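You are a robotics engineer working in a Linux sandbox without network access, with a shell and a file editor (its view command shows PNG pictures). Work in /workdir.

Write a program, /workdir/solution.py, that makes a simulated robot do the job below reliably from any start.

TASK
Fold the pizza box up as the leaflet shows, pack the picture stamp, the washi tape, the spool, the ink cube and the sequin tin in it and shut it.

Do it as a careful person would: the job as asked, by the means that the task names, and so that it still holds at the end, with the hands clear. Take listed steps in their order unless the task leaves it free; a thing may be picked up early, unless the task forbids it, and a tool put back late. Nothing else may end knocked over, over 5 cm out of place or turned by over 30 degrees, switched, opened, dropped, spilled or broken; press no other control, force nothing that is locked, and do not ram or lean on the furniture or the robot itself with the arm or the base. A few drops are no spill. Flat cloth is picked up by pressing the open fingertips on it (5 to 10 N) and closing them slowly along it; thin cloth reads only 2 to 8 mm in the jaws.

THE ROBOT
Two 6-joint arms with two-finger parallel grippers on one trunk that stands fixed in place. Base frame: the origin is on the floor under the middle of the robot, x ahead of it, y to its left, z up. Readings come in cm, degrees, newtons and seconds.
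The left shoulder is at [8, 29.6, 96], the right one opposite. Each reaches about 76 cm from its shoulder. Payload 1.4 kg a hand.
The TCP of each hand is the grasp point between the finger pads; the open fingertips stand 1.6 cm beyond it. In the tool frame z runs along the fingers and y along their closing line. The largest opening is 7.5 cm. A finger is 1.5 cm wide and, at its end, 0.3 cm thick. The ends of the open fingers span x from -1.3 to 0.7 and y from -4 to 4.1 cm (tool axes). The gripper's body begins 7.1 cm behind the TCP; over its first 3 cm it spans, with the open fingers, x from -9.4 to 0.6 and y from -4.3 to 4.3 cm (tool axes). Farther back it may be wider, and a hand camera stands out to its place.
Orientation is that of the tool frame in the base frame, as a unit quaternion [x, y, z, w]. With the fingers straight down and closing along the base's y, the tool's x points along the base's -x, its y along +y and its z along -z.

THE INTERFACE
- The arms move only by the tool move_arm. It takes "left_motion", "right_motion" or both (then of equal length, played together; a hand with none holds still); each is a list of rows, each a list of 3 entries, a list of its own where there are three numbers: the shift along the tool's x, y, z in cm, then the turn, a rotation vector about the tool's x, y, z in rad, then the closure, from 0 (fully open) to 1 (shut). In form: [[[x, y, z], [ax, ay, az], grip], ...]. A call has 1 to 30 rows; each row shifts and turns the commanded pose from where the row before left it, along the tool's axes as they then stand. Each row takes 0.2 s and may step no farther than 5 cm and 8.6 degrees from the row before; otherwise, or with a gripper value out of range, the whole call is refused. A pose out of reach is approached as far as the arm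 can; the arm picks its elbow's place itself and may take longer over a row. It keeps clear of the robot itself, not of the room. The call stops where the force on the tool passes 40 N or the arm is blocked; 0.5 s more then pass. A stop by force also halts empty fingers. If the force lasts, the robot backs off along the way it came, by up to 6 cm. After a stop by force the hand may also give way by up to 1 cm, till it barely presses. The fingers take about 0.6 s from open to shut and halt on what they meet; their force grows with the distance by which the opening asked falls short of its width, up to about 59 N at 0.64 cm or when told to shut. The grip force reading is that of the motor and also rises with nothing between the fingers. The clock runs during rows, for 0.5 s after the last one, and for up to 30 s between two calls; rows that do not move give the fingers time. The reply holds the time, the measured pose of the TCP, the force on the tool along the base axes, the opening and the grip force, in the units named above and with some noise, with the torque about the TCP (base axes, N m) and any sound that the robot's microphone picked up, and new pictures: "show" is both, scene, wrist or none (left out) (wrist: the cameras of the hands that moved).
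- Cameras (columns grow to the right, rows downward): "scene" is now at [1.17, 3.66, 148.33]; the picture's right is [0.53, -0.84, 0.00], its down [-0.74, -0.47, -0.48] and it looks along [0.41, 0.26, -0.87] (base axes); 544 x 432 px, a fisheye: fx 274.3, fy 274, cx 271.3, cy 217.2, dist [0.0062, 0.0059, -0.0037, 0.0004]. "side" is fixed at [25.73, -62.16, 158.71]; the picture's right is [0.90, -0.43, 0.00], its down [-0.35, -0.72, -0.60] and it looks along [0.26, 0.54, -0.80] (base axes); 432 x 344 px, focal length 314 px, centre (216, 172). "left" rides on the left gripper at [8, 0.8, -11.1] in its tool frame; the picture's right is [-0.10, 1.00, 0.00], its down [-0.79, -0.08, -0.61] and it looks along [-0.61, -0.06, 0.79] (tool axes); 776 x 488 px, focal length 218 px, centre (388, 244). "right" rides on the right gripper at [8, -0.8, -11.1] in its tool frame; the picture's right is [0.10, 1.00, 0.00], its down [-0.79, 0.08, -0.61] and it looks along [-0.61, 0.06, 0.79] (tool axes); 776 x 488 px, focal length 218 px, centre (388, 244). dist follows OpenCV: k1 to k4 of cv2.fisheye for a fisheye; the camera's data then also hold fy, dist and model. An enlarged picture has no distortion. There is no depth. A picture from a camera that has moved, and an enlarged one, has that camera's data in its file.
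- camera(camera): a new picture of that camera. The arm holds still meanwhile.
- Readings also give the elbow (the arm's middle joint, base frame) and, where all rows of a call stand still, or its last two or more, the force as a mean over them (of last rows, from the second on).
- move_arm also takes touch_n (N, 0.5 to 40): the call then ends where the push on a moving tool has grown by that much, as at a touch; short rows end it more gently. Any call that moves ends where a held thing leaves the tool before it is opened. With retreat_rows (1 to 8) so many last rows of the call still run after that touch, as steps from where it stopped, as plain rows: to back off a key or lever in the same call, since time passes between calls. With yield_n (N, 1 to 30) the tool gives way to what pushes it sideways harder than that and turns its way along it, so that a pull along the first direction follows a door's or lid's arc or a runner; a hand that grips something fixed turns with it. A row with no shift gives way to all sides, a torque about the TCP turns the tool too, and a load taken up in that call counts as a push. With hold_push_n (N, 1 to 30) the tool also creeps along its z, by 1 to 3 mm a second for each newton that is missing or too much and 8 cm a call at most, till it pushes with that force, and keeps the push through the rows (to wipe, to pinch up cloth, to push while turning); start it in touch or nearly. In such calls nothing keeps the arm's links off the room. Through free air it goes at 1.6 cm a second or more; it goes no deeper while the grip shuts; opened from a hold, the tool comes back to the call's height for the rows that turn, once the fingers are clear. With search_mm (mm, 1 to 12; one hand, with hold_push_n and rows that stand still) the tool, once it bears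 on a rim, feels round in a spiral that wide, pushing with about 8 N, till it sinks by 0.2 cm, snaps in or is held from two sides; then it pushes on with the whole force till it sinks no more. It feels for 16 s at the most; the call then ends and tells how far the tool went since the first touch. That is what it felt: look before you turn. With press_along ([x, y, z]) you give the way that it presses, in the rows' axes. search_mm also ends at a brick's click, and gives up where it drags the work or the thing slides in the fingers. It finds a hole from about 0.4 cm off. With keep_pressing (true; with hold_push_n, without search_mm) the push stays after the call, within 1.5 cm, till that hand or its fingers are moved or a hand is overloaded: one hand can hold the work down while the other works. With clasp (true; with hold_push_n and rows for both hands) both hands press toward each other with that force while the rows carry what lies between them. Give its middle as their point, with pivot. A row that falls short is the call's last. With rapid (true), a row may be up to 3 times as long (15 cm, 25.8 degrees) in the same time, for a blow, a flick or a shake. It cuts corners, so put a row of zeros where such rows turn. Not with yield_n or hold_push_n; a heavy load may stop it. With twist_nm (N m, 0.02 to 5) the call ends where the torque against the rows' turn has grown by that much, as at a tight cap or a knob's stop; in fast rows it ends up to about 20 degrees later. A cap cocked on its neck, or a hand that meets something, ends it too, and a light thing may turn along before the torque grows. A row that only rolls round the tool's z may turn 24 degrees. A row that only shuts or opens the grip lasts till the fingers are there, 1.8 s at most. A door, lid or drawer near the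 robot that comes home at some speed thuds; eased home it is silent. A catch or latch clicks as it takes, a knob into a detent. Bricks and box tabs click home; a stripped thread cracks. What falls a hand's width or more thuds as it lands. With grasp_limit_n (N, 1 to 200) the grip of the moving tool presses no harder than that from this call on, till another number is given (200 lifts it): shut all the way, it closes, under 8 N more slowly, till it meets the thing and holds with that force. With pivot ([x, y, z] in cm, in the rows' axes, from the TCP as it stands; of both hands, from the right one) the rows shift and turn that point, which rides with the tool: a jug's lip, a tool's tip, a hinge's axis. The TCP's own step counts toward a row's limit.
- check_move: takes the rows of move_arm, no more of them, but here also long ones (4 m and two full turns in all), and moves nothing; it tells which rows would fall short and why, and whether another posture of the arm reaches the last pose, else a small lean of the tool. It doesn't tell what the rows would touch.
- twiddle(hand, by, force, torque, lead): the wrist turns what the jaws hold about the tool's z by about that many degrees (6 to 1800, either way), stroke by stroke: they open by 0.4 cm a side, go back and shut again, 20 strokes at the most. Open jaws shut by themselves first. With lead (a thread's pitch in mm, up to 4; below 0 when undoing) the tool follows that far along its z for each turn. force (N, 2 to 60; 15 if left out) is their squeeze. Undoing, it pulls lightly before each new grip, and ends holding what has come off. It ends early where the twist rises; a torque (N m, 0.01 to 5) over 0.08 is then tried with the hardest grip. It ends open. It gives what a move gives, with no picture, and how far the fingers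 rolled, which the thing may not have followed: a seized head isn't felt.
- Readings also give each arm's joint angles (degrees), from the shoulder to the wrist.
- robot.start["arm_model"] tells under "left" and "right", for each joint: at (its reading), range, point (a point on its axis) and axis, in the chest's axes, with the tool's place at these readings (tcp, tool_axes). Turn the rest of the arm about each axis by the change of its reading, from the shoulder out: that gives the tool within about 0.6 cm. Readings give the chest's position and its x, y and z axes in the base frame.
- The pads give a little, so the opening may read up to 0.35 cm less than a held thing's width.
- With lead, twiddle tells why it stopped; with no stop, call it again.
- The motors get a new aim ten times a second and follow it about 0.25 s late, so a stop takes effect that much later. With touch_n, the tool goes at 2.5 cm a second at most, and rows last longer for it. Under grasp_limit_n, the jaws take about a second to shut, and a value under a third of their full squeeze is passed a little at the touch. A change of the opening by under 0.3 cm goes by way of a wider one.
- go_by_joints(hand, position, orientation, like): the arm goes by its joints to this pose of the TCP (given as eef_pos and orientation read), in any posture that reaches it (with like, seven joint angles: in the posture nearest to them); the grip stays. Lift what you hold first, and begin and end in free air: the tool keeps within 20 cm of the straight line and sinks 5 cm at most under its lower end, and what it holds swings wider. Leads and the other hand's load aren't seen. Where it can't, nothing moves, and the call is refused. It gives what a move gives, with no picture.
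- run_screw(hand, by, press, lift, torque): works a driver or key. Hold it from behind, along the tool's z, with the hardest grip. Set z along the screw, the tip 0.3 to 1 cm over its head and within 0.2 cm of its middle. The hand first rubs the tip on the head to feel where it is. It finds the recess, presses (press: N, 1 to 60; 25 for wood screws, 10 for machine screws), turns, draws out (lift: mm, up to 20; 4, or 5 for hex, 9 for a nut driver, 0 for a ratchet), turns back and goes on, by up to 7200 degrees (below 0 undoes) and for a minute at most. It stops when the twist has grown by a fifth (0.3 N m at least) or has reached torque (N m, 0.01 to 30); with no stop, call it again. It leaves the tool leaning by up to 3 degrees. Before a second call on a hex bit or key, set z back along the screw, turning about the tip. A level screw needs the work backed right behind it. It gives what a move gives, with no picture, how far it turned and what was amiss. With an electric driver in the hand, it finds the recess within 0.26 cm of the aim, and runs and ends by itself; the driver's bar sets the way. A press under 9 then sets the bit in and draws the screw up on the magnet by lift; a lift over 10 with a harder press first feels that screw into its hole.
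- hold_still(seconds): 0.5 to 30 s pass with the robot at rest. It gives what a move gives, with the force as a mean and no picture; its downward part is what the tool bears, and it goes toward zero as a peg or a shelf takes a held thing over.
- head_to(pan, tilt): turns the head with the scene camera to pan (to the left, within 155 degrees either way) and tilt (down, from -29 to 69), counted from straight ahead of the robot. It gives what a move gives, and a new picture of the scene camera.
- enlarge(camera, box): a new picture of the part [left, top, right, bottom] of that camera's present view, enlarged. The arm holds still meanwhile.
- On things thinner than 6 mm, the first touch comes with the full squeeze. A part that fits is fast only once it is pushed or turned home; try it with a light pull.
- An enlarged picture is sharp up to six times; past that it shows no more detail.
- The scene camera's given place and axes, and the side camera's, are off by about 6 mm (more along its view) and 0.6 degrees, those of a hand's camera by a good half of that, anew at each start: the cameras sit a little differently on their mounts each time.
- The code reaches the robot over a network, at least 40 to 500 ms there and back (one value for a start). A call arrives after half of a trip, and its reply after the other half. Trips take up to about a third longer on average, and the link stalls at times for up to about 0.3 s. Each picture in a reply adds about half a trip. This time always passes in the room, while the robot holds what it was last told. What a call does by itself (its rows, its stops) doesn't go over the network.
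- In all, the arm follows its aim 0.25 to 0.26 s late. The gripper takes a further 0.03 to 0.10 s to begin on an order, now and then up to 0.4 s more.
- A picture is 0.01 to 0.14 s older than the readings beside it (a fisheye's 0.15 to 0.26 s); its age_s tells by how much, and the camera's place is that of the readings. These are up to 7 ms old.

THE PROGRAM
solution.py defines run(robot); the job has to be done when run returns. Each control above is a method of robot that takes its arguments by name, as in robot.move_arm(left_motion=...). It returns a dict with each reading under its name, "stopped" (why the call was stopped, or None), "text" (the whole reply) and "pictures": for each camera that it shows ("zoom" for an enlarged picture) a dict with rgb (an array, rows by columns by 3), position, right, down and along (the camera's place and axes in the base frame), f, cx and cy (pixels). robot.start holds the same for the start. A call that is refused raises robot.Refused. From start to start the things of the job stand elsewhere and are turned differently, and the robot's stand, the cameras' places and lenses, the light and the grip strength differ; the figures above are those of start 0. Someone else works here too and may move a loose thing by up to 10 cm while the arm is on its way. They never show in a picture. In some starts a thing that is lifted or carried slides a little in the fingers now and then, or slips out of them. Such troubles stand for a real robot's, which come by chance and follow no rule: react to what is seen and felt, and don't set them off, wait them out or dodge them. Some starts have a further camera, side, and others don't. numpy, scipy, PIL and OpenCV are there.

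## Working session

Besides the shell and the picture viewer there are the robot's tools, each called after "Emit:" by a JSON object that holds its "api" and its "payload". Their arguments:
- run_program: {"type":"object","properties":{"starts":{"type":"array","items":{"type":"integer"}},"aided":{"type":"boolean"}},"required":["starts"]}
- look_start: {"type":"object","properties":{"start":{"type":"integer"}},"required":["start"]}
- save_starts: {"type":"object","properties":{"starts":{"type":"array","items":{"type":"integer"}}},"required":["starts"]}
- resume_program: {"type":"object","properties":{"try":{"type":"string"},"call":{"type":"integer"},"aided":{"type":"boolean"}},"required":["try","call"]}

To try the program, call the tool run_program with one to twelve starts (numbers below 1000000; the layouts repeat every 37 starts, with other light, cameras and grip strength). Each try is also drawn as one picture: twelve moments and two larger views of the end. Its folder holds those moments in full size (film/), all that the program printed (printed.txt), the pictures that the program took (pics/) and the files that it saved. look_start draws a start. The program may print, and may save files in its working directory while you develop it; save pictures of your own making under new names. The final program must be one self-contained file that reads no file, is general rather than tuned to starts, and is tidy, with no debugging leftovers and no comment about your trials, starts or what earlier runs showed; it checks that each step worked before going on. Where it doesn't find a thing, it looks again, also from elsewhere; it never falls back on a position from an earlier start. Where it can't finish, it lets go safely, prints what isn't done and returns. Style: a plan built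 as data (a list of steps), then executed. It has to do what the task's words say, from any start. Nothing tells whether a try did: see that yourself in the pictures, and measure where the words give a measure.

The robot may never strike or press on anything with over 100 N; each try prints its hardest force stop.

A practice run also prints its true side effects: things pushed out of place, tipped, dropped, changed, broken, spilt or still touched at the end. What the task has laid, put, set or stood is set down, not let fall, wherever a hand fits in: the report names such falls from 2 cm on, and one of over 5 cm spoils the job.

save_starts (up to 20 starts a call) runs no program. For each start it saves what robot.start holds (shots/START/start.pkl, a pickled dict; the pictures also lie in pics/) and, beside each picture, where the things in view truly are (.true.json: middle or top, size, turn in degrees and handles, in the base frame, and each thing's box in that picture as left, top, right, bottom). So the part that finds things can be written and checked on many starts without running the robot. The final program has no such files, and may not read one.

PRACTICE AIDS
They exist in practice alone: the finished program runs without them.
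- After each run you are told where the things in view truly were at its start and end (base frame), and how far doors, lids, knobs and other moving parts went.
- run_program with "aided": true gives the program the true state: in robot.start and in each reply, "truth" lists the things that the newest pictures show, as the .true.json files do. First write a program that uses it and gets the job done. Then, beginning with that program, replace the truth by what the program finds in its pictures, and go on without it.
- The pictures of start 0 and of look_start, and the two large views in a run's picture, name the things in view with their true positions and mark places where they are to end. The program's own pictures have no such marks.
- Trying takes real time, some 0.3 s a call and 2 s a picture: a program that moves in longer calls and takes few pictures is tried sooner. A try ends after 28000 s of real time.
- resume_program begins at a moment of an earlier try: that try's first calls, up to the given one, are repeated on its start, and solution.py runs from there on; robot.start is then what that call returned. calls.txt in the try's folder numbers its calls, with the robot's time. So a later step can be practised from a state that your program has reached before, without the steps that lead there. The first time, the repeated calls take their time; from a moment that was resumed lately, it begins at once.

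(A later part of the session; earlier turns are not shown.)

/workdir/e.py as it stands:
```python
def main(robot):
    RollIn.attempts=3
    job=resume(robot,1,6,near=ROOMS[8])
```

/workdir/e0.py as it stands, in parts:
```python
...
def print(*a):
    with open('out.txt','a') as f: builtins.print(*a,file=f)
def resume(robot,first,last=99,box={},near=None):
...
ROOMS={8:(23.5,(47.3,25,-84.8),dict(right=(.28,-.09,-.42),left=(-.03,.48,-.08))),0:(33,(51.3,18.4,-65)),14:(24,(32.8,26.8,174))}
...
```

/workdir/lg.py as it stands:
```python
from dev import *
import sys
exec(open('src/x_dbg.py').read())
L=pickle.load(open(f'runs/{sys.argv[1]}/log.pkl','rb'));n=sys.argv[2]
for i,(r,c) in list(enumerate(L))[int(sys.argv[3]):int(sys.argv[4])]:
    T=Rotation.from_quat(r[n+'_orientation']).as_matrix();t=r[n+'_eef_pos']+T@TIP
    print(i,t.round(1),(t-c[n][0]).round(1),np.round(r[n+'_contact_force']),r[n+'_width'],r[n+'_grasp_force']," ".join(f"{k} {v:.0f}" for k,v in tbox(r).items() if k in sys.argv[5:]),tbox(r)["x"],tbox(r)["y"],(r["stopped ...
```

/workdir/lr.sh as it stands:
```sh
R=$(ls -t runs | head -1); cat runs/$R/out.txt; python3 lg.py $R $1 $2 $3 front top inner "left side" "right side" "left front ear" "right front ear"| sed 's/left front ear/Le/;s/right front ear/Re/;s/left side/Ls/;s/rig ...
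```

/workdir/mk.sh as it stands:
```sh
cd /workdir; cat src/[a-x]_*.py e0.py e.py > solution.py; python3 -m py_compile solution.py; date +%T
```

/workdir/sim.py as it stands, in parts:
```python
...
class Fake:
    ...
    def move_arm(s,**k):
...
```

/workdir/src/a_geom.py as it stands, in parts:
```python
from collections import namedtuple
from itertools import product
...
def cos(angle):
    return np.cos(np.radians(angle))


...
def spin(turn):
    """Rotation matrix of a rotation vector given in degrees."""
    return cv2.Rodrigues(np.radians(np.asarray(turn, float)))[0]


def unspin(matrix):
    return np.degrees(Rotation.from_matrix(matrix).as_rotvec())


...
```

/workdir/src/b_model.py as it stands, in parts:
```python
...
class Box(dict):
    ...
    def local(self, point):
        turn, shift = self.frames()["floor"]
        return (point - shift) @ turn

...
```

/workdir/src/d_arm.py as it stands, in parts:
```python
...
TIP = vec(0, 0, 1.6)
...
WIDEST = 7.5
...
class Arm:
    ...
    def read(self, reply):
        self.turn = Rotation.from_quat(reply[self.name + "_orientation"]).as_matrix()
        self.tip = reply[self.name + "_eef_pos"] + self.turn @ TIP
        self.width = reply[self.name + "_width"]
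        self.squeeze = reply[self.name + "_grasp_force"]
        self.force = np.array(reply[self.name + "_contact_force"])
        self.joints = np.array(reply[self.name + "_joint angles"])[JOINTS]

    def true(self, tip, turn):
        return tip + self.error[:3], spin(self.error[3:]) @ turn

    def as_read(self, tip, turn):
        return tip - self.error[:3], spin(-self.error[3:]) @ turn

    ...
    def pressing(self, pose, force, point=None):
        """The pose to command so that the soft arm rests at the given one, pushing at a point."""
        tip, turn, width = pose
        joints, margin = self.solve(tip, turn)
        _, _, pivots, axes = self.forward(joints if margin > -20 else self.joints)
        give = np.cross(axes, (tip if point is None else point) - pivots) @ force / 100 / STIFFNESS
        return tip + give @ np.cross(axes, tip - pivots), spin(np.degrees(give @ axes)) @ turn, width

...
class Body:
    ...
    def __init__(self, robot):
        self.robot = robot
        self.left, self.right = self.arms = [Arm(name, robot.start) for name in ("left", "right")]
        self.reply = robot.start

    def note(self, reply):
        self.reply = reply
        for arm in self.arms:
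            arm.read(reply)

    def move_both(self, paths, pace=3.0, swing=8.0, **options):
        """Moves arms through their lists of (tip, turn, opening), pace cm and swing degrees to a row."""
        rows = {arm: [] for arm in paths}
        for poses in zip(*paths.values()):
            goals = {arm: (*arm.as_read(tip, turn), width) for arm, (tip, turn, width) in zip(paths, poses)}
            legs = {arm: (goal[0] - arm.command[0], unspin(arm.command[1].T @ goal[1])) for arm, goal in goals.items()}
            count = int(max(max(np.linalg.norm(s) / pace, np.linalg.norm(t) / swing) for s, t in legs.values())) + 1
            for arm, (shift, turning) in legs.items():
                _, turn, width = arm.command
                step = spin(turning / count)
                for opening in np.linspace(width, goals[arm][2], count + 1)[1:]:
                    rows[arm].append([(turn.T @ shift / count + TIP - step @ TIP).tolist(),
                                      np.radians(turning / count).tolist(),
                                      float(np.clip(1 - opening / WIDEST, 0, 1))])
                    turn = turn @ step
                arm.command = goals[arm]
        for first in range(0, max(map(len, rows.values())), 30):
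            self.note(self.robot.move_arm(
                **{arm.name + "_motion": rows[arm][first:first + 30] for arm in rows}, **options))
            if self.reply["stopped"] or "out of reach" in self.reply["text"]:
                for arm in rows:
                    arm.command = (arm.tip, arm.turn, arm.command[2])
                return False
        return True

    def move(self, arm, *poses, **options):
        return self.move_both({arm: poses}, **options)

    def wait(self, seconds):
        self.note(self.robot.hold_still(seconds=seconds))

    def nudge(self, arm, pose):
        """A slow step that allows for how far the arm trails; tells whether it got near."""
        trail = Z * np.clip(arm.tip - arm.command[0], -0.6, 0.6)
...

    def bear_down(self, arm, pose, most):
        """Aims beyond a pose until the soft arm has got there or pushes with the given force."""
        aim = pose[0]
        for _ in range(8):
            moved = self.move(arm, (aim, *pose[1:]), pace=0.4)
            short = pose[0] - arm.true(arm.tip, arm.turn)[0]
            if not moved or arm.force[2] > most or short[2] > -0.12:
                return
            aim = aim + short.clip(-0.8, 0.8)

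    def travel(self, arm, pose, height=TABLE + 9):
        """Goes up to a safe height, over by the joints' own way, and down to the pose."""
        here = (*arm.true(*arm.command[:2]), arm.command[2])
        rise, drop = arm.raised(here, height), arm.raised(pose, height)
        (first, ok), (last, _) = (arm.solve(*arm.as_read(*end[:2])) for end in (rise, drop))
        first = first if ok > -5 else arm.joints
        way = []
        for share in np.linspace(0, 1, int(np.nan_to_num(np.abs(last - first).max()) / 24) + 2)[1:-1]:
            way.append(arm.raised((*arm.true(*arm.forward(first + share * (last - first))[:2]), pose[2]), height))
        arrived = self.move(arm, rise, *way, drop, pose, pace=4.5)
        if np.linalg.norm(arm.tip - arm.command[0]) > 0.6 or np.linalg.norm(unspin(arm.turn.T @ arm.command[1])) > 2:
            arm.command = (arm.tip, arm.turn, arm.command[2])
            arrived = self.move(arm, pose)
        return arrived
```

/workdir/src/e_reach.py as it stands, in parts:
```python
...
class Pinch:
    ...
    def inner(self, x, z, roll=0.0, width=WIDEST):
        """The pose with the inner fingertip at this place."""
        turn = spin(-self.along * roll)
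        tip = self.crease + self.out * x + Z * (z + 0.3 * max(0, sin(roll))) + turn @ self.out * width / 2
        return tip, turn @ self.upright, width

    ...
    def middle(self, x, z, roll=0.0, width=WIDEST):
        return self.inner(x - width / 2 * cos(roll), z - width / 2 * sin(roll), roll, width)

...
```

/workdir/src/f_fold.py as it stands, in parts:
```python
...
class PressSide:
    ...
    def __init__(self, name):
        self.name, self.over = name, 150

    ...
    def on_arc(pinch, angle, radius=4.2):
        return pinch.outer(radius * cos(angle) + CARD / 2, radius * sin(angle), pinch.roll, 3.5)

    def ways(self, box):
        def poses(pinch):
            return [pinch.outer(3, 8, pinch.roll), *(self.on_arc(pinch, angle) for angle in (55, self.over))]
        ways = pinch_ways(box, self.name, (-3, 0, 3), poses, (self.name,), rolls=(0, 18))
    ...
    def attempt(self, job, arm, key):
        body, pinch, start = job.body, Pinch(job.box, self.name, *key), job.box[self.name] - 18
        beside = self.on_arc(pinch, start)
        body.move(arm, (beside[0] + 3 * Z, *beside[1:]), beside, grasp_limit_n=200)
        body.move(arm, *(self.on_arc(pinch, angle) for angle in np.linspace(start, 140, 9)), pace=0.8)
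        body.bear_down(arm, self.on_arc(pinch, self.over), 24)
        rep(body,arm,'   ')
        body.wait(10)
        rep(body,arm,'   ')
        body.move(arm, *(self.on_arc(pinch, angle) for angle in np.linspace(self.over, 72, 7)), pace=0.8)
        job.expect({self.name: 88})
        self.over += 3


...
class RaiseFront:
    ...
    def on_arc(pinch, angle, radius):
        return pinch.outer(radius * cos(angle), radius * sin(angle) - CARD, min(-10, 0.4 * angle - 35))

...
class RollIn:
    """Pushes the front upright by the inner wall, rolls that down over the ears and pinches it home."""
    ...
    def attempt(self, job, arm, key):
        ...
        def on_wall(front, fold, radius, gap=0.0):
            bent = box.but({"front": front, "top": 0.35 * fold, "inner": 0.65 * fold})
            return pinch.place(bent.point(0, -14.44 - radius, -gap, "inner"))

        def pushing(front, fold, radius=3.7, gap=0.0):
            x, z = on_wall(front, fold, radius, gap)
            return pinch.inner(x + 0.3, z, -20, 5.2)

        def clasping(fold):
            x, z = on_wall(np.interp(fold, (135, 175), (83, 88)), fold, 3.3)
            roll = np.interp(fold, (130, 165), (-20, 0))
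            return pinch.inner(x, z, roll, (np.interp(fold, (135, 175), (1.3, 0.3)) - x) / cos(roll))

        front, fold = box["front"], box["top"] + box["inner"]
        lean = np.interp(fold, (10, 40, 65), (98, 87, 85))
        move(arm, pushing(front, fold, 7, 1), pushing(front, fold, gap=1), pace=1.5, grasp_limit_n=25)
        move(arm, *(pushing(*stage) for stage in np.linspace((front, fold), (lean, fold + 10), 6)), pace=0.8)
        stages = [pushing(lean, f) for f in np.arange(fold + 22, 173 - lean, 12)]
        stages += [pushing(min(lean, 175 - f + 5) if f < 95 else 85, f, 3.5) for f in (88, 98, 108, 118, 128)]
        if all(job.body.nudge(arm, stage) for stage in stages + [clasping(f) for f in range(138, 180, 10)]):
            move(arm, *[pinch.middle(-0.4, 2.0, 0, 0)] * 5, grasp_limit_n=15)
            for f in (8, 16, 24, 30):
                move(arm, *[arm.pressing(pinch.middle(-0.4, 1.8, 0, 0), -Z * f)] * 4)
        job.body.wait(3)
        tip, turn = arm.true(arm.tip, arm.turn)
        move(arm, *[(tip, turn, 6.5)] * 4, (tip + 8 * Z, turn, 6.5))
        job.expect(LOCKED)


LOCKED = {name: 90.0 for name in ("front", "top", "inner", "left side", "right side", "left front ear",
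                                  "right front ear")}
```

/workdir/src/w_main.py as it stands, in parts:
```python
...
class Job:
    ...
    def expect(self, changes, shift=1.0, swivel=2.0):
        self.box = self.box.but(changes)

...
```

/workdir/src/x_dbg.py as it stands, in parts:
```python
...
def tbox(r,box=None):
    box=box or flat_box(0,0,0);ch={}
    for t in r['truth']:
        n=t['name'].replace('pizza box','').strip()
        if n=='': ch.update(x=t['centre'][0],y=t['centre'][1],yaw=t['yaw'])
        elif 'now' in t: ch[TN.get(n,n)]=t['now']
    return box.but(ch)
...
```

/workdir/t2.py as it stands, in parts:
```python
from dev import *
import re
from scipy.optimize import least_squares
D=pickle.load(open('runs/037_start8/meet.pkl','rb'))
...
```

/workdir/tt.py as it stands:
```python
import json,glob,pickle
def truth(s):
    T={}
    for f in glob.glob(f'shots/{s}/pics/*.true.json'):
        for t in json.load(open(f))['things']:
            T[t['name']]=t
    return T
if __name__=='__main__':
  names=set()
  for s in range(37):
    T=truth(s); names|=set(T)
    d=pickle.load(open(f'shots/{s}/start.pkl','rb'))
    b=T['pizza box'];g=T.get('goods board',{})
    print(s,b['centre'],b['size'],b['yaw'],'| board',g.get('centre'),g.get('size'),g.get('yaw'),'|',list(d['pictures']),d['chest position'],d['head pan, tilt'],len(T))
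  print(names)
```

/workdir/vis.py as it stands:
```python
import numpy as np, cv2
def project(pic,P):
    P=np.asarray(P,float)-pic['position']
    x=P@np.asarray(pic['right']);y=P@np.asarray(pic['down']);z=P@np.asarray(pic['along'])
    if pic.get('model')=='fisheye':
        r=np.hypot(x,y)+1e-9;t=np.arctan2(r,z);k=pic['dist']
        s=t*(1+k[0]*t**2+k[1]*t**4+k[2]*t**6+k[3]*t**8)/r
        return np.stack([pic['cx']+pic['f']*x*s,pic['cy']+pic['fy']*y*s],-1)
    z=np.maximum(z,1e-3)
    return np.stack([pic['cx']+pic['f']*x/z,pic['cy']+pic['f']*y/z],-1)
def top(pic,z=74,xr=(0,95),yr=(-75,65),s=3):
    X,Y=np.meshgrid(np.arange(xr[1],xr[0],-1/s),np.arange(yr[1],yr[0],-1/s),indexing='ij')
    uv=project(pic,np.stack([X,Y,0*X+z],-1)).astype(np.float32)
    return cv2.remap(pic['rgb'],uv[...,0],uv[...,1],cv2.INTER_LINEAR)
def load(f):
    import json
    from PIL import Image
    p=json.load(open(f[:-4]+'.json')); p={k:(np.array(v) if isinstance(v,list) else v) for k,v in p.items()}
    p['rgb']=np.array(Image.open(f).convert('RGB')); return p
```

Emit:
{"api": "resume_program", "payload": {"try": "036_start8", "call": 100, "aided": true}}

```text
start 8: the program ran to its end; ended at 330 s after 44 calls; force stops 0; side effects: swap box lid is still touched; picture: runs/053_start8/film.png
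truly, at the start (base frame, cm): pizza box middle [39.3, -10.4, 74.1], turned 179.0 degrees; picture stamp middle [46.9, 28.5, 75.9], turned -79.0 degrees; pizza box inside top [39.3, -10.6, 74.3], turned 179.0 degrees; washi tape middle [56.1, 29.5, 75.7], turned -85.0 degrees; spool middle [52.2, 21.7, 76.3], turned -85.0 degrees; ink cube middle [42.6, 20.6, 75.8], turned -94.0 degrees; sequin tin middle [37.8, 27.6, 75.9], turned -85.0 degrees; pizza box right side middle [28.6, -10.2, 74.1], turned to -0.0 degrees (shut 90.0, open 0.0); pizza box right front ear middle [28.9, 1.1, 74.1], turned to -0.0 degrees (shut 90.0, open 0.0); pizza box front wall middle [39.6, 0.8, 74.1], turned to -0.0 degrees (shut 90.0, open 0.0); pizza box wall top middle [39.6, 3.7, 74.1], turned to -0.0 degrees (shut 90.0, open 0.0); pizza box right back ear middle [28.4, -21.4, 74.1], turned to 0.0 degrees (shut 90.0, open 0.0); pizza box inner wall middle [39.7, 6.6, 74.1], turned to -0.0 degrees (shut 90.0, open 0.0); pizza box back wall middle [39.1, -21.6, 74.1], turned to -0.0 degrees (shut 90.0, open 0.0); pizza box left side middle [50.0, -10.6, 74.1], turned to -0.0 degrees (shut 90.0, open 0.0); pizza box left front ear middle [50.3, 0.6, 74.1], turned to -0.0 degrees (shut 90.0, open 0.0)
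truly, at the end (base frame, cm): pizza box middle [39.0, -10.9, 74.2], turned 179.0 degrees; picture stamp middle [46.9, 28.5, 75.9], turned -79.0 degrees; pizza box inside top [39.0, -11.0, 74.3], turned 179.0 degrees; washi tape middle [56.1, 29.5, 75.7], turned -85.0 degrees; spool middle [52.2, 21.7, 76.3], turned -85.0 degrees; ink cube middle [42.6, 20.6, 75.8], turned -94.0 degrees; sequin tin middle [37.8, 27.6, 75.9], turned -85.0 degrees; pizza box lid middle [38.7, -32.8, 74.1], turned to 0.0 degrees (shut 90.0, open 0.0); pizza box lid flap middle [38.6, -43.0, 74.1], turned to 0.1 degrees (shut 90.0, open 0.0); pizza box right side middle [30.6, -10.8, 76.7], turned to 84.3 degrees (shut 90.0, open 0.0); pizza box right lid wing middle [29.0, -33.0, 74.1], turned to 0.1 degrees (shut 90.0, open 0.0); pizza box left lid wing middle [48.4, -33.2, 74.2], turned to 0.1 degrees (shut 90.0, open 0.0); pizza box right front ear middle [30.6, 0.5, 76.7], turned to -1.1 degrees (shut 90.0, open 0.0); pizza box right back ear middle [30.4, -21.9, 76.7], turned to -1.1 degrees (shut 90.0, open 0.0); pizza box back wall middle [38.8, -22.1, 74.1], turned to -0.0 degrees (shut 90.0, open 0.0); pizza box front wall middle [39.1, 0.4, 74.2], turned to 0.2 degrees (shut 90.0, open 0.0)
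truly, parts that move: pizza box right side turns from 90 (shut) to 0 (open) degrees: -0 at the start, -0 to 141.5 on the way, 84.3 at the end; pizza box right front ear turns from 90 (shut) to 0 (open) degrees: -0 at the start, -11.1 to -0 on the way, -1.1 at the end; pizza box front wall turns from 90 (shut) to 0 (open) degrees: -0 at the start, -0 to 0.3 on the way, 0.2 at the end; pizza box wall top turns from 90 (shut) to 0 (open) degrees: -0 at the start, -0.1 to -0 on the way, -0.1 at the end; pizza box right back ear turns from 90 (shut) to 0 (open) degrees: 0 at the start, -11.4 to 0 on the way, -1.1 at the end; pizza box inner wall turns from 90 (shut) to 0 (open) degrees: -0 at the start, -0 to -0 on the way, -0 at the end; pizza box back wall turns from 90 (shut) to 0 (open) degrees: -0 at the start, -0 to -0 on the way, -0 at the end; pizza box left side turns from 90 (shut) to 0 (open) degrees: -0 at the start, -0 to 80.7 on the way, 80.6 at the end
```

```bash
cd /workdir; sh lr.sh left 0 0
```

```text
 L0 c3/1 t224 r m0.9 x 38.8 y -10.9 yaw 180 Rside 80 Lside 81
    [-1.5  0.2  0.3] [-1. -4.  6.] 3.53 1.7 38.8,-10.9,180; Lside 81; Rbear -2; Rfear -2; Rside 137 
    [-1.5  0.2  0.3] [-2.  0.  6.] 3.53 1.8 38.8,-10.9,180; Lside 81; Rbear -5; Rfear -5; Rside 138 
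 L4 c20/14 t261 l m0.9 Rside 82
    [-1.6  0.2  0.3] [-11.   8.   6.] 3.51 1.7 38.9,-10.9,180; Lside 81; Rbear -4; Rfear -4; Rside 138 
    [-1.5  0.2  0.3] [-6.  1.  6.] 3.51 1.9 38.9,-10.9,180; Lside 81; Rbear -6; Rfear -6; Rside 138 
    [-1.7  0.1  0.5] [-7.  3. 10.] 3.56 3.0 38.9,-10.9,179; Lside 81; Rbear -5; Rfear -5; Rside 139 
    [-1.6  0.1  0.4] [-6.  3.  9.] 3.54 2.0 38.9,-10.9,179; Lside 81; Rbear -10; Rfear -10; Rside 141 
 L6 c36/28 t307 l m0.9 Rside 84
    [-1.8  0.3  0.5] [-8.  4. 10.] 3.57 2.2 38.9,-10.9,179; Lside 81; Rbear -7; Rfear -7; Rside 140 
    [-1.8  0.3  0.5] [-6.  1. 10.] 3.56 2.5 39.0,-10.9,179; Lside 81; Rbear -11; Rfear -11; Rside 142 
TROUBLE the right side did not come right in 4 attempts
```

```bash
cd /workdir && python3 - <<'E'
s=open('src/d_arm.py').read()
a=s.index("    def bear_down");b=s.index("    def travel(self")
s=s[:a]+'''    def bear_down(self, arm, poses, force):
        """Presses at one pose after the other, until the push is felt."""
        for pose in poses:
            if not self.move(arm, arm.pressing(pose, force), pace=0.4) or arm.force[2] > -0.9 * force[2]:
                break

'''+s[b:]
open('src/d_arm.py','w').write(s)
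s=open('src/f_fold.py').read()
s=s.replace("body.bear_down(arm, self.on_arc(pinch, self.over), 24)","body.bear_down(arm, [self.on_arc(pinch, angle) for angle in range(142, 166, 3)], -self.force * (Z + 0.35 * pinch.out))")
s=s.replace("self.name, self.over = name, 150","self.name, self.force = name, 19").replace("for angle in (55, self.over))","for angle in (55, 150))").replace("np.linspace(self.over, 72, 7)","np.linspace(150, 72, 7)").replace("self.over += 3","self.force += 3").replace("np.linspace(start, 140, 9)","np.linspace(start, 125, 7)")
open('src/f_fold.py','w').write(s)
E
sh mk.sh
```

```text
16:31:07
```

Emit:
{"api": "resume_program", "payload": {"try": "036_start8", "call": 100, "aided": true}}

```text
start 8: the program ran to its end; ended at 566 s after 169 calls; force stops 0; side effects: swap box lid is still touched; picture: runs/054_start8/film.png
truly, at the start (base frame, cm): pizza box middle [39.3, -10.4, 74.1], turned 179.0 degrees; picture stamp middle [46.9, 28.5, 75.9], turned -79.0 degrees; pizza box inside top [39.3, -10.6, 74.3], turned 179.0 degrees; washi tape middle [56.1, 29.5, 75.7], turned -85.0 degrees; spool middle [52.2, 21.7, 76.3], turned -85.0 degrees; ink cube middle [42.6, 20.6, 75.8], turned -94.0 degrees; sequin tin middle [37.8, 27.6, 75.9], turned -85.0 degrees; pizza box right side middle [28.6, -10.2, 74.1], turned to -0.0 degrees (shut 90.0, open 0.0); pizza box right front ear middle [28.9, 1.1, 74.1], turned to -0.0 degrees (shut 90.0, open 0.0); pizza box front wall middle [39.6, 0.8, 74.1], turned to -0.0 degrees (shut 90.0, open 0.0); pizza box wall top middle [39.6, 3.7, 74.1], turned to -0.0 degrees (shut 90.0, open 0.0); pizza box right back ear middle [28.4, -21.4, 74.1], turned to 0.0 degrees (shut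 90.0, open 0.0); pizza box inner wall middle [39.7, 6.6, 74.1], turned to -0.0 degrees (shut 90.0, open 0.0); pizza box back wall middle [39.1, -21.6, 74.1], turned to -0.0 degrees (shut 90.0, open 0.0); pizza box left side middle [50.0, -10.6, 74.1], turned to -0.0 degrees (shut 90.0, open 0.0); pizza box left front ear middle [50.3, 0.6, 74.1], turned to -0.0 degrees (shut 90.0, open 0.0)
truly, at the end (base frame, cm): pizza box middle [38.6, -9.7, 74.2], turned 158.0 degrees; picture stamp middle [46.9, 28.5, 75.9], turned -79.0 degrees; pizza box inside top [38.6, -9.8, 74.3], turned 158.0 degrees; washi tape middle [56.1, 29.5, 75.7], turned -85.0 degrees; spool middle [52.2, 21.7, 76.3], turned -85.0 degrees; ink cube middle [42.6, 20.6, 75.8], turned -94.0 degrees; sequin tin middle [37.8, 27.6, 75.9], turned -85.0 degrees; pizza box lid middle [30.5, -30.1, 74.1], turned to 0.1 degrees (shut 90.0, open 0.0); pizza box lid flap middle [26.8, -39.6, 74.2], turned to 0.1 degrees (shut 90.0, open 0.0); pizza box inner wall middle [42.2, -0.7, 80.2], turned to 63.4 degrees (shut 90.0, open 0.0); pizza box right lid wing middle [21.4, -26.8, 74.2], turned to 0.1 degrees (shut 90.0, open 0.0); pizza box wall top middle [43.0, 1.3, 78.5], turned to 33.4 degrees (shut 90.0, open 0.0); pizza box left lid wing middle [39.4, -34.0, 74.2], turned to 0.1 degrees (shut 90.0, open 0.0); pizza box front wall middle [42.4, -0.2, 76.2], turned to 51.9 degrees (shut 90.0, open 0.0); pizza box left front ear middle [46.7, -3.7, 76.8], turned to 86.2 degrees (shut 90.0, open 0.0); pizza box right front ear middle [36.9, 0.1, 76.7], turned to 87.7 degrees (shut 90.0, open 0.0)
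truly, parts that move: pizza box right side turns from 90 (shut) to 0 (open) degrees: -0 at the start, -0 to 152.2 on the way, 89.7 at the end; pizza box right front ear turns from 90 (shut) to 0 (open) degrees: -0 at the start, -42.7 to 137.1 on the way, 87.7 at the end; pizza box front wall turns from 90 (shut) to 0 (open) degrees: -0 at the start, -2.3 to 91.2 on the way, 51.9 at the end; pizza box wall top turns from 90 (shut) to 0 (open) degrees: -0 at the start, -0.1 to 97 on the way, 33.4 at the end; pizza box right back ear turns from 90 (shut) to 0 (open) degrees: 0 at the start, -43.1 to 137.3 on the way, 77.8 at the end; pizza box inner wall turns from 90 (shut) to 0 (open) degrees: -0 at the start, -0.1 to 113 on the way, 63.4 at the end; pizza box back wall turns from 90 (shut) to 0 (open) degrees: -0 at the start, -0.3 to 0.6 on the way, -0 at the end; pizza box left side turns from 90 (shut) to 0 (open) degrees: -0 at the start, -0 to 149 on the way, 90 at the end
```

```bash
cd /workdir; sh lr.sh left 0 0
```

```text
 L0 c3/1 t224 r m0.9 x 38.8 y -10.9 yaw 180 Rside 80 Lside 81
    [-1.8 -0.6  1.2] [-6.  1. 19.] 3.53 2.5 38.8,-10.9,180; Lside 81; Rbear -19; Rfear -19; Rside 146 
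    [-1.6 -0.6  0.9] [-4. -2. 16.] 3.52 1.7 38.8,-10.9,180; Lside 81; Rbear -43; Rfear -43; Rside 152 
 L4 c22/16 t264 l m0.9 Rside 90 Rfear -20 Rbear -20
    [ 4.6 -1.5  2.6] [ 3.  3. 19.] 3.56 4.2 38.8,-10.9,180; Lbear -16; Lfear -16; Lside 144; Rside 90 
    [ 4.5 -1.6  2.4] [ 2.  1. 17.] 3.56 4.1 38.8,-10.9,180; Lbear -31; Lfear -30; Lside 149; Rside 90 
 L6 c32/24 t293 l m0.7 Lside 89 Lfear -14 Lbear -15
done crease the sides
 L9 c43/32 t321 r m0.9 Rbear 78
 L11 c51/38 t343 r m0.8 Lbear 77
shift right (0, -1, 0, 0) [ 38. -11. 179.] [ 36.  -8. 179.]
 L13 c61/46 t361 r m0.9 x 36.6 y -8.1
 L15 c70/53 t384 l m0.8 Lfear 77
shift left (0, 1, 0, 0) [ 37.  -8. 179.] [ 39.  -8. 159.]
 L17 c80/61 t402 r m0.9 x 38.5 yaw 159
 L19 c89/68 t428 l m0.9 Rfear 76
done turn the ears in
 L21 c102/79 t452 l m0.9 x 38.0 y -9.5 top 2 inner 7
done lift the front edge
 L24 c114/88 t480 l m0.8 front 47 top 3 inner 10 Rfear 80 Lfear 80
done raise the front wall
  !! 102 stopped in row 1 (left hand): the held t []
 L27 c134/105 t511 l m0.8 front 52 top 42 inner 19 Rside 80 Rfear 86 Lside 80 Lfear 86
 L28 c156/126 t545 l m0.7 x 38.6 y -9.0 top 53 inner 41 Rfear 87
 L29 c169/138 t565 l m0.7 y -9.7 top 33 inner 63
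TROUBLE the inner wall did not come right in 3 attempts
```

```bash
cd /workdir && python3 lg.py 054_start8 left 88 140 front top inner "left front ear" "right front ear" "left side" "right side"| sed 's/left front ear/Le/;s/right front ear/Re/;s/left side/Ls/;s/right side/Rs/;s/  */ /g;s/Rs 0 //;s/Ls 0 //' | cut -c1-150
```

```text
88 [41.6 -1.2 87.8] [ 0.3 -0.1 -0. ] [-8. 8. -2.] 7.48 0.1 front 47 top 3 inner 10 Re 80 Le 80 38.1 -9.6 
89 [42.6 -1.3 88. ] [ 0.2 -0. -0. ] [-5. 3. -1.] 7.48 0.1 front 47 top 3 inner 10 Re 80 Le 80 38.1 -9.6 
90 [45.8 7.8 80.6] [ 0.3 -0. -0.1] [-4. 1. 0.] 5.19 0.1 front 47 top 3 inner 10 Re 80 Le 80 38.1 -9.6 
91 [42.5 -0.7 82.7] [ 0.4 0.2 -0.1] [-3. 4. 0.] 5.18 0.1 front 91 top 8 inner 14 Re 91 Le 91 38.1 -9.6 
92 [42.3 -1.2 82.3] [ 0.4 0.3 -0.1] [-6. 7. 2.] 5.18 0.0 front 91 top 13 inner 19 Re 92 Le 92 38.1 -9.6 
93 [42.1 -1.7 81.9] [0.4 0.3 0. ] [ 3. -0. 3.] 5.18 0.1 front 91 top 17 inner 24 Re 92 Le 92 38.1 -9.6 
94 [41.9 -2.4 81.2] [0.3 0.1 0.1] [-1. 1. 3.] 5.18 0.0 front 91 top 28 inner 25 Re 94 Le 94 38.1 -9.6 
95 [41.7 -2.8 80.5] [ 0.3 -0.1 0.2] [-2. 3. 5.] 5.17 0.1 front 91 top 37 inner 25 Re 95 Le 95 38.1 -9.6 
96 [41.8 -2.9 79.9] [ 0.2 -0.6 0.4] [-0. -0. 4.] 5.18 0.2 front 91 top 44 inner 25 Re 97 Le 97 38.1 -9.6 
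97 [42. -2.7 79.5] [ 0.2 -1. 0.4] [-2. -1. 5.] 5.19 1.5 front 91 top 47 inner 25 Re 97 Le 97 38.1 -9.6 
98 [42. -2.8 79. ] [ 0.1 -1.1 0.5] [-3. 0. 5.] 5.2 1.4 front 90 top 52 inner 29 Re 96 Le 96 38.1 -9.6 
99 [42. -2.7 78.4] [ 0.1 -1.2 0.6] [-0. -2. 5.] 5.19 1.1 front 88 top 59 inner 33 Re 94 Le 94 38.1 -9.6 
100 [42. -2.6 77.9] [ 0.1 -1.3 0.8] [-3. -2. 6.] 5.2 1.1 front 88 top 63 inner 37 Re 93 Le 93 38.1 -9.6 
101 [42. -2.8 77.7] [ 0.1 -1.1 0.5] [-1. -0. -0.] 4.11 1.6 front 87 top 74 inner 40 Re 90 Le 90 38.1 -9.5 stopped in row 1 (
102 [41.9 -2.8 77.7] [-0. -0. 0.] [ 1. -1. 2.] 3.82 0.9 front 86 top 77 inner 37 Re 89 Le 89 38.1 -9.5 
103 [42.1 -2.7 85.5] [ 0.2 0.1 -0.2] [-6. 4. -2.] 6.51 0.0 front 52 top 42 inner 19 Re 86 Le 86 38.1 -9.5 
104 [42.2 -1. 88.1] [ 0.1 0.1 -0.2] [ 3. -3. 0.] 7.5 0.1 front 52 top 42 inner 19 Re 86 Le 86 38.1 -9.5 
105 [44.7 4.1 81.4] [ 0.1 0.2 -0.3] [-1. 0. 2.] 5.23 0.2 front 52 top 42 inner 19 Re 86 Le 86 38.1 -9.5 
106 [42.5 -1.7 80.5] [ 0.2 0.2 -0. ] [1. 1. 2.] 5.19 0.0 front 79 top 51 inner 22 Re 88 Le 88 38.1 -9.5 
107 [42.4 -2. 79.8] [0.1 0.2 0.1] [0. 2. 2.] 5.2 0.0 front 80 top 58 inner 24 Re 88 Le 88 38.1 -9.5 
108 [42.4 -2. 79.4] [0.1 0. 0.1] [-2. 1. 3.] 5.2 0.4 front 79 top 62 inner 26 Re 88 Le 88 38.1 -9.5 
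109 [42.3 -2.2 78.8] [ 0.1 -0.1 0.1] [-5. 4. 2.] 5.2 1.0 front 79 top 68 inner 29 Re 88 Le 88 38.1 -9.5 
110 [42.4 -2.2 78.2] [ 0.1 -0.1 0.1] [ 0. -0. 5.] 5.23 0.4 front 79 top 74 inner 31 Re 88 Le 88 38.1 -9.5 
111 [42.4 -2.2 77.7] [ 0.1 -0.3 0.2] [-3. 2. 3.] 5.23 0.9 front 82 top 76 inner 35 Re 89 Le 89 38.1 -9.5 
112 [42.4 -2.3 77.1] [ 0.1 -0.5 0.3] [ 3. -2. 4.] 5.23 0.7 front 84 top 80 inner 38 Re 89 Le 89 38.1 -9.5 
113 [42.4 -2.5 76.9] [ 0.1 -0.4 0.1] [ 2. -2. 4.] 3.71 2.0 front 85 top 83 inner 43 Re 89 Ls 90 Le 89 38.3 -9.2 
114 [42.5 -2.4 76.8] [ 0.2 -0.3 0.1] [-4. 2. 3.] 3.1 1.6 front 88 top 94 inner 40 Re 90 Ls 90 Le 90 38.3 -9.2 
115 [42.6 -2.1 76.6] [ 0.3 -0.1 0.1] [-7. 7. 4.] 2.63 1.1 front 89 top 97 inner 50 Re 90 Ls 90 Le 90 38.3 -9.1 
116 [42.6 -1.9 76.5] [ 0.3 -0. 0.2] [-6. 5. 4.] 1.93 18.7 front 89 top 95 inner 65 Re 90 Ls 90 Le 90 38.3 -9.1 
117 [42.6 -1.9 76.4] [ 0.2 -0.1 0.4] [ 0. -0. 8.] 1.87 24.3 front 90 top 92 inner 68 Re 90 Ls 90 Le 90 38.3 -9.1 
118 [42.6 -2. 76.4] [ 0.2 -0.1 0.3] [-3. 3. 5.] 1.9 16.0 front 90 top 91 inner 69 Re 90 Ls 90 Le 90 38.3 -9.1 
119 [42.5 -1.9 76.3] [ 0.7 -0.5 1.1] [ 4. -2. 18.] 1.9 16.6 front 90 top 91 inner 69 Re 90 Ls 90 Le 90 38.3 -9.2 
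120 [42.3 -1.8 76. ] [ 1.1 -0.8 1.6] [-1. 3. 25.] 1.91 17.2 front 90 top 91 inner 69 Re 90 Ls 90 Le 90 38.3 -9.2 
121 [42.1 -1.6 75.2] [ 1.4 -1.2 1.6] [-1. 3. 27.] 2.04 18.6 front 90 top 91 inner 69 Re 90 Ls 90 Le 90 38.3 -9.2 
122 [42. -1.7 74.6] [ 1.8 -1.6 1.7] [-0. 1. 26.] 2.24 18.5 front 90 top 91 inner 70 Re 90 Ls 90 Le 90 38.3 -9.2 
123 [42.1 -1.7 74.7] [ 1.8 -1.6 1.7] [ 0. 2. 27.] 2.23 18.6 front 90 top 89 inner 73 Re 90 Ls 90 Le 90 38.3 -9.2 
124 [42.1 -1.5 82.3] [ 0. 0.2 -0.3] [-3. 3. -2.] 6.44 0.1 front 52 top 53 inner 41 Re 87 Le 86 38.6 -9.0 
125 [42.5 -1.5 87.3] [ 0.1 0. -0.4] [-4. 3. -3.] 7.5 0.0 front 52 top 53 inner 41 Re 87 Le 86 38.6 -9.0 
126 [44.9 2.6 80.8] [0.3 0.1 0. ] [ 0. -0. 2.] 5.2 0.1 front 52 top 53 inner 41 Re 87 Le 86 38.6 -9.0 
127 [43.1 -1.4 78.4] [0.1 0.2 0. ] [-2. 3. 3.] 5.2 0.1 front 68 top 67 inner 47 Re 88 Le 88 38.6 -9.0 
128 [43.3 -1.1 79.1] [ 0.2 0.3 -0.2] [-1. -0. -1.] 5.2 0.1 front 63 top 63 inner 46 Re 88 Le 87 38.6 -9.0 
129 [43.2 -1.1 78.9] [0.2 0.3 0. ] [ 1. -1. 2.] 5.2 0.1 front 62 top 64 inner 46 Re 88 Le 87 38.6 -9.0 
130 [43.1 -1.3 78.2] [0. 0.1 0.2] [0. 1. 4.] 5.2 0.4 front 63 top 67 inner 50 Re 88 Le 88 38.6 -9.0 
131 [43.1 -1.4 78. ] [-0.1 -0.1 0.6] [-0. 2. 9.] 5.2 0.2 front 64 top 64 inner 54 Re 88 Le 88 38.6 -9.0 
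132 [43. -1.5 77.6] [-0.2 -0.5 1.2] [-2. 6. 16.] 5.23 0.2 front 65 top 55 inner 64 Re 90 Le 90 38.6 -9.1 
133 [43. -2.4 77.7] [-0.1 -1. 1.2] [-5. 6. 14.] 4.27 13.1 front 70 top 35 inner 86 Re 94 Le 94 38.6 -9.7 
134 [42.9 -2.6 77.6] [-0.2 -1.2 1.4] [-1. 4. 21.] 3.79 23.3 front 76 top 10 inner 112 Re 96 Le 96 38.6 -9.7 
135 [42.9 -2.6 77.7] [-0.2 -1.2 1.4] [ 1. 0. 20.] 3.57 18.6 front 78 top 10 inner 113 Re 96 Le 96 38.6 -9.7 
136 [43.1 -2.5 85.5] [ 0.2 0. -0.1] [-0. 1. -3.] 6.48 0.0 front 52 top 33 inner 63 Re 88 Le 86 38.6 -9.7 
137 [43.2 -0.8 87.7] [-0.1 0. 0. ] [-4. 3. -0.] 7.49 0.0 front 52 top 33 inner 63 Re 88 Le 86 38.6 -9.7 
```

```bash
cd /workdir; python3 - <<'E'
from dev import *
exec(open('src/x_dbg.py').read())
for run,ii in (('054',(116,120,123)),('040',(84,85))):
  L=pickle.load(open(f'runs/{run}_start8/log.pkl','rb'))
  for i in ii:
    r=L[i][0];b=tbox(r)
    for t in r['truth']:
        if any(k in t['name'] for k in('wall','ear','side')) and 'back' not in t['name']: print(i,t['name'][10:],b.local(np.array(t.get('centre',t.get('top')))),t.get('size'),t.get('now'))
print([t for t in truth(8).values() if 'inner' in t['name'] or 'wall top' in t['name'] or 'wing' in t['name'] or 'flap' in t['name']])
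E
sed -n 205,222p runs/054_start8/calls.txt | cut -c1-100
```

```text
116 inside [-0.07  0.19  0.3 ] [13.6, 13.6] None
116 wall top [-0.01 -8.36  5.2 ] None 94.6
116 inner wall [-0.06 -7.09  2.8 ] None 65.1
116 front wall [ 0.01 -8.67  2.7 ] None 89.3
116 left front ear [-5.26 -8.34  2.7 ] None 89.6
116 right front ear [ 5.21 -8.28  2.7 ] None 89.6
116 left side [-8.17  0.08  2.7 ] None 90.0
120 inside [-0.04  0.09  0.3 ] [13.6, 13.6] None
120 wall top [-0.01 -8.36  5.2 ] None 91.3
120 inner wall [-0.03 -7.19  2.9 ] None 69.0
120 front wall [ 0.01 -8.67  2.7 ] None 89.8
120 left front ear [-5.23 -8.43  2.7 ] None 89.6
120 right front ear [ 5.25 -8.37  2.7 ] None 89.6
120 left side [-8.13 -0.02  2.7 ] None 90.0
123 inside [-0.04  0.09  0.3 ] [13.6, 13.6] None
123 inner wall [-0.03 -7.19  2.9 ] None 72.6
123 front wall [ 0.01 -8.67  2.7 ] None 89.9
123 wall top [-0.01 -8.36  5.3 ] None 88.8
123 left front ear [-5.23 -8.43  2.7 ] None 89.6
123 right front ear [ 5.25 -8.37  2.7 ] None 89.6
123 left side [-8.13 -0.02  2.7 ] None 90.0
84 inside [-0.02  0.1   4.3 ] [13.6, 13.6] None
84 front wall [ 0.16 -8.51  7.2 ] None 90.5
84 inner wall [ 0.19 -7.37  7.7 ] None 125.8
84 wall top [ 0.29 -8.17 10.  ] None 37.9
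84 left front ear [-5.17 -8.19  7.6 ] None 89.9
84 right front ear [ 5.55 -8.2   7.  ] None 89.9
84 left side [-8.17  0.13  7.2 ] None 86.9
84 right side [8.42 0.14 6.3 ] None 86.9
85 inside [0.05 0.22 3.2 ] [13.6, 13.6] None
85 front wall [ 0.24 -8.39  6.2 ] None 90.6
85 inner wall [ 0.29 -7.76  6.5 ] None 122.5
85 wall top [ 0.43 -7.93  8.9 ] None 56.8
85 left front ear [-5.1  -8.07  6.7 ] None 90.0
85 right front ear [ 5.62 -8.08  5.9 ] None 90.0
85 left side [-7.98  0.17  6.2 ] None 87.5
85 right side [8.39 0.24 5.  ] None 87.5
[{'name': 'pizza box wall top', 'centre': [39.6, 3.7, 74.1], 'moves': 'turns', 'axis': [1.0, -0.02, 0.0], 'pivot': [39.6, 3.4, 74.1], 'now': -0.0, 'shut_open': [90.0, 0.0], 'box': [34, 204, 119, 271]}, {'name': 'pizza box inner wall', 'centre': [39.7, 6.6, 74.1], 'handles': [[39.7, 8.3, 74.1]], 'moves': 'turns', 'axis': [1.0, -0.02, 0.0], 'pivot': [39.6, 4.0, 74.1], 'now': -0.0, 'shut_open': [90.0, 0.0], 'box': [38, 204, 144, 271]}]
205 457.2 s move_arm
206 459.5 s move_arm
207 459.6 s camera
208 463.2 s move_arm
209 469.8 s move_arm
210 476.4 s move_arm
211 477.2 s move_arm
212 478.4 s move_arm
213 480.2 s move_arm
214 480.4 s camera
215 483.2 s move_arm
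216 483.3 s camera
217 485.0 s move_arm
218 485.1 s camera
219 488.4 s move_arm
220 492.4 s move_arm
221 493.4 s move_arm
222 494.4 s move_arm
```

```bash
cd /workdir && python3 - <<'E'
import pickle
L=pickle.load(open('runs/054_start8/log.pkl','rb'));print(L[101][0]['stopped']);print(L[101][0]['text'][:300])
s=open('src/d_arm.py').read()
a=s.index("    def move_both");b=s.index("    def move(self")
s=s[:a]+'''    def move_both(self, paths, pace=3.0, swing=8.0, **options):
        """Moves arms through their lists of (tip, turn, opening), pace cm and swing degrees to a row."""
        rows, passed = {arm: [] for arm in paths}, {arm: [] for arm in paths}
        for poses in zip(*paths.values()):
            goals = {arm: (*arm.as_read(tip, turn), width) for arm, (tip, turn, width) in zip(paths, poses)}
            legs = {arm: (goal[0] - arm.command[0], unspin(arm.command[1].T @ goal[1])) for arm, goal in goals.items()}
            count = int(max(max(np.linalg.norm(s) / pace, np.linalg.norm(t) / swing) for s, t in legs.values())) + 1
            for arm, (shift, turning) in legs.items():
                tip, turn, width = arm.command
                step = spin(turning / count)
                for opening in np.linspace(width, goals[arm][2], count + 1)[1:]:
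                    rows[arm].append([(turn.T @ shift / count + TIP - step @ TIP).tolist(),
                                      np.radians(turning / count).tolist(),
                                      float(np.clip(1 - opening / WIDEST, 0, 1))])
                    tip, turn = tip + shift / count, turn @ step
                    passed[arm].append((*arm.true(tip, turn), opening))
                arm.command = goals[arm]
        for first in range(0, max(map(len, rows.values())), 30):
            self.note(self.robot.move_arm(
                **{arm.name + "_motion": rows[arm][first:first + 30] for arm in rows}, **options))
            if self.reply["stopped"] or "out of reach" in self.reply["text"]:
                for arm in rows:
                    arm.command = (arm.tip, arm.turn, arm.command[2])
                slipped = re.search(r"row (\\d+).*held thing", self.reply["stopped"] or "")
                if slipped and not self.carrying:
                    rest = {arm: poses[min(first + int(slipped[1]), len(poses) - 1):] for arm, poses in passed.items()}
                    for arm in rows:
                        arm.command = (arm.tip, arm.turn, rest[arm][0][2])
                    return self.move_both(rest, **options)
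                return False
        return True

'''+s[b:]
s=s.replace("        self.reply = robot.start\n","        self.reply = robot.start\n        self.carrying = False\n")
open('src/d_arm.py','w').write(s)
s=open('src/a_geom.py').read()
s=s.replace("from collections","import re\nfrom collections");open('src/a_geom.py','w').write(s)
s=open('src/f_fold.py').read()
a=s.index("        def clasping(fold):");b=s.index("        job.expect(LOCKED)")
s=s[:a]+'''        def clasping(fold):
            x, z = on_wall(88, fold, np.interp(fold, (130, 155), (3.4, 4.3)))
            roll = np.interp(fold, (125, 155), (-20, 0))
            return pinch.inner(x, z, roll, (np.interp(fold, (130, 155), (1.3, 0.5)) - x) / cos(roll))

        front, fold = box["front"], box["top"] + box["inner"]
        move(arm, pushing(front, fold, 7, 1), pushing(front, fold, gap=1), pace=1.5, grasp_limit_n=200)
        move(arm, *(pushing(*stage) for stage in np.linspace((front, fold), (96, fold + 10), 6)), pace=0.8)
        move(arm, *(pushing(np.interp(f, (50, 90), (96, 90)), f) for f in np.arange(fold + 22, 125, 12)), pace=0.5)
        move(arm, *map(clasping, (132, 144, 155)), pace=0.4)
        move(arm, *[pinch.middle(-1.1, 0.6, 0, 3)] * 3)
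        for w in (2.3,1.8,1.3,.8,0):
            move(arm, *[pinch.middle(.14-max(w,.9)/2, 0.6, 0, w)] * 3)
        job.body.wait(3)
        for w in (.9,1.3,2):
            move(arm, *[pinch.middle(-.33, 0.6, 0, w)] * 3)
        tip, turn = arm.true(arm.tip, arm.turn)
        move(arm, *[(tip, turn, 6.5)] * 4, (tip + 8 * Z, turn, 6.5))
'''+s[b:]
s=s.replace('"top": 0.35 * fold, "inner": 0.65 * fold','"top": 0.55 * fold, "inner": 0.45 * fold')
open('src/f_fold.py','w').write(s)
E
cat > e.py <<'E'
def main(robot):
    RollIn.attempts=1
    resume(robot,5,6,near=ROOMS[8],box={'left side':89,'right side':89,'left back ear':76,'right back ear':76})
E
sed -i "/job.box\['front'\]<80 and/d" e0.py
sh mk.sh
```

```text
stopped in row 1 (left hand): the held thing left the tool; the commanded pose is now the measured one
clock: 504.0
left_eef_pos: [41.77, -2.24, 79.23]
left_orientation: [0.173, 0.969, -0.154, 0.086]
left_contact_force: [-0.9, -0.2, -0.1]
left_moment: [-0.05, -0.05, 0.03]
left_width: 4.11
left_grasp_force: 1.6
left_joint angles: [36.5, 49.5, 0.0, 78.3, 35.2, 78.7, 18.0]
left_elbow: [23.89, 16.87, 113
16:42:37
```

Emit:
{"api": "resume_program", "payload": {"try": "054_start8", "call": 213, "aided": true}}

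```text
start 8: the program ran to its end; ended at 523 s after 23 calls; force stops 0; side effects: swap box lid is still touched; picture: runs/055_start8/film.png
truly, at the start (base frame, cm): pizza box middle [39.3, -10.4, 74.1], turned 179.0 degrees; picture stamp middle [46.9, 28.5, 75.9], turned -79.0 degrees; pizza box inside top [39.3, -10.6, 74.3], turned 179.0 degrees; washi tape middle [56.1, 29.5, 75.7], turned -85.0 degrees; spool middle [52.2, 21.7, 76.3], turned -85.0 degrees; ink cube middle [42.6, 20.6, 75.8], turned -94.0 degrees; sequin tin middle [37.8, 27.6, 75.9], turned -85.0 degrees; pizza box right side middle [28.6, -10.2, 74.1], turned to -0.0 degrees (shut 90.0, open 0.0); pizza box right front ear middle [28.9, 1.1, 74.1], turned to -0.0 degrees (shut 90.0, open 0.0); pizza box front wall middle [39.6, 0.8, 74.1], turned to -0.0 degrees (shut 90.0, open 0.0); pizza box wall top middle [39.6, 3.7, 74.1], turned to -0.0 degrees (shut 90.0, open 0.0); pizza box right back ear middle [28.4, -21.4, 74.1], turned to 0.0 degrees (shut 90.0, open 0.0); pizza box inner wall middle [39.7, 6.6, 74.1], turned to -0.0 degrees (shut 90.0, open 0.0); pizza box back wall middle [39.1, -21.6, 74.1], turned to -0.0 degrees (shut 90.0, open 0.0); pizza box left side middle [50.0, -10.6, 74.1], turned to -0.0 degrees (shut 90.0, open 0.0); pizza box left front ear middle [50.3, 0.6, 74.1], turned to -0.0 degrees (shut 90.0, open 0.0)
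truly, at the end (base frame, cm): pizza box middle [38.1, -9.6, 74.2], turned 159.0 degrees; picture stamp middle [46.9, 28.5, 75.9], turned -79.0 degrees; pizza box inside top [38.0, -9.7, 74.3], turned 159.0 degrees; washi tape middle [56.1, 29.5, 75.7], turned -85.0 degrees; spool middle [52.2, 21.7, 76.3], turned -85.0 degrees; ink cube middle [42.6, 20.6, 75.8], turned -94.0 degrees; sequin tin middle [37.8, 27.6, 75.9], turned -85.0 degrees; pizza box lid middle [30.3, -30.1, 74.1], turned to 0.0 degrees (shut 90.0, open 0.0); pizza box lid flap middle [26.7, -39.6, 74.1], turned to 0.1 degrees (shut 90.0, open 0.0); pizza box inner wall middle [41.5, -0.7, 79.8], turned to 65.0 degrees (shut 90.0, open 0.0); pizza box left lid wing middle [39.2, -33.8, 74.1], turned to 0.1 degrees (shut 90.0, open 0.0); pizza box right lid wing middle [21.1, -26.9, 74.1], turned to 0.1 degrees (shut 90.0, open 0.0); pizza box wall top middle [42.3, 1.5, 78.5], turned to 41.5 degrees (shut 90.0, open 0.0); pizza box front wall middle [41.7, 0.0, 76.2], turned to 51.4 degrees (shut 90.0, open 0.0); pizza box right front ear middle [36.2, 0.3, 76.8], turned to 86.2 degrees (shut 90.0, open 0.0); pizza box left front ear middle [46.1, -3.5, 76.8], turned to 86.1 degrees (shut 90.0, open 0.0)
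truly, parts that move: pizza box right side turns from 90 (shut) to 0 (open) degrees: -0 at the start, -0 to 152.2 on the way, 88.8 at the end; pizza box right front ear turns from 90 (shut) to 0 (open) degrees: -0 at the start, -42.7 to 137.1 on the way, 86.2 at the end; pizza box front wall turns from 90 (shut) to 0 (open) degrees: -0 at the start, -2.3 to 91.1 on the way, 51.4 at the end; pizza box wall top turns from 90 (shut) to 0 (open) degrees: -0 at the start, -0.1 to 78.4 on the way, 41.5 at the end; pizza box right back ear turns from 90 (shut) to 0 (open) degrees: 0 at the start, -43.1 to 137.3 on the way, 77.8 at the end; pizza box inner wall turns from 90 (shut) to 0 (open) degrees: -0 at the start, -0.1 to 111.3 on the way, 65 at the end; pizza box back wall turns from 90 (shut) to 0 (open) degrees: -0 at the start, -0.3 to 0.6 on the way, -0 at the end; pizza box left side turns from 90 (shut) to 0 (open) degrees: -0 at the start, -0 to 149 on the way, 89.2 at the end
```

```bash
cd /workdir; sh lr.sh left 3 70 | sed 's/Rs 0 //;s/Ls 0 //'
```

```text
 L0 c3/1 t483 r m0.7 x 38.1 y -9.6 yaw 159 front 47 top 3 inner 10 Rside 89 Rfear 80 Rbear 76 Lside 89 Lfear 80 Lbear 76
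 L2 c23/19 t523 l m0.9 front 51 top 42 inner 65 Rfear 86 Lfear 86
TROUBLE the inner wall did not come right in 1 attempts
3 [44.9 7.9 80.7] [0.1 0. 0.2] [-0. 0. 2.] 5.17 0.0 front 47 top 3 inner 10 Re 80 Le 80 38.1 -9.6 
4 [41.6 -0.4 82.9] [0.1 0.3 0.3] [-3. 4. 1.] 5.17 0.0 front 91 top 8 inner 14 Re 91 Le 91 38.1 -9.6 
5 [40.9 -3. 78.2] [-0.1 -1. 0.8] [-2. -0. 8.] 5.18 1.1 front 91 top 55 inner 38 Re 97 Le 97 38.1 -9.6 
6 [41.1 -2.3 76.4] [ 0.1 -0.4 0.5] [-2. 2. 4.] 3.05 1.0 front 88 top 71 inner 76 Rs 88 Re 90 Le 90 38.1 -9.6 
7 [41.2 -2.4 75.6] [ 0.1 -0.4 0.4] [-3. 2. 3.] 3.01 1.5 front 88 top 76 inner 77 Rs 88 Re 89 Le 89 38.1 -9.6 
8 [41.2 -2.1 75.5] [ 0.2 -0.2 0.3] [ 4. -2. 1.] 2.34 1.4 front 88 top 78 inner 83 Rs 89 Re 90 Le 90 38.1 -9.6 
9 [41.3 -1.9 75.5] [ 0.2 -0.2 0.3] [ 2. -1. 2.] 1.79 1.5 front 89 top 73 inner 96 Re 90 Le 90 38.1 -9.6 
10 [41.4 -1.6 75.5] [ 0.2 -0.2 0.3] [ 7. -4. 0.] 1.1 2.9 front 90 top 70 inner 108 Re 90 Le 90 38.1 -9.6 
11 [41.5 -1.4 75.5] [ 0.2 -0.2 0.3] [ 1. -2. 2.] 0.86 46.1 front 90 top 69 inner 111 Re 90 Le 90 38.1 -9.6 
12 [41.5 -1.4 75.5] [ 0.2 -0.2 0.3] [-0. -0. 1.] 0.86 45.0 front 90 top 69 inner 111 Re 90 Le 90 38.1 -9.6 
13 [41.5 -1.4 75.5] [ 0.2 -0.2 0.3] [ 0. -1. 1.] 0.86 45.2 front 90 top 69 inner 111 Re 90 Le 90 38.1 -9.6 
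14 [41.4 -1.5 75.5] [ 0.1 -0.2 0.2] [0. 1. 2.] 0.91 6.4 front 90 top 69 inner 111 Re 90 Le 90 38.1 -9.6 
15 [41.4 -1.6 75.5] [ 0.2 -0.3 0.3] [-2. 3. 2.] 1.32 1.6 front 90 top 67 inner 106 Re 90 Le 90 38.1 -9.6 
16 [41.4 -1.7 75.4] [ 0.1 -0.5 0.2] [ 2. -2. 1.] 2.06 0.9 front 89 top 66 inner 101 Re 90 Le 90 38.1 -9.6 
17 [41.4 -2. 83.4] [-0. -0.2 0. ] [-1. 1. -3.] 6.52 0.1 front 51 top 42 inner 65 Re 86 Le 86 38.1 -9.6 
18 [41.4 -1.1 88.1] [ 0. -0.1 -0. ] [ 2. -4. 1.] 7.47 0.1 front 51 top 42 inner 65 Re 86 Le 86 38.1 -9.6 
```

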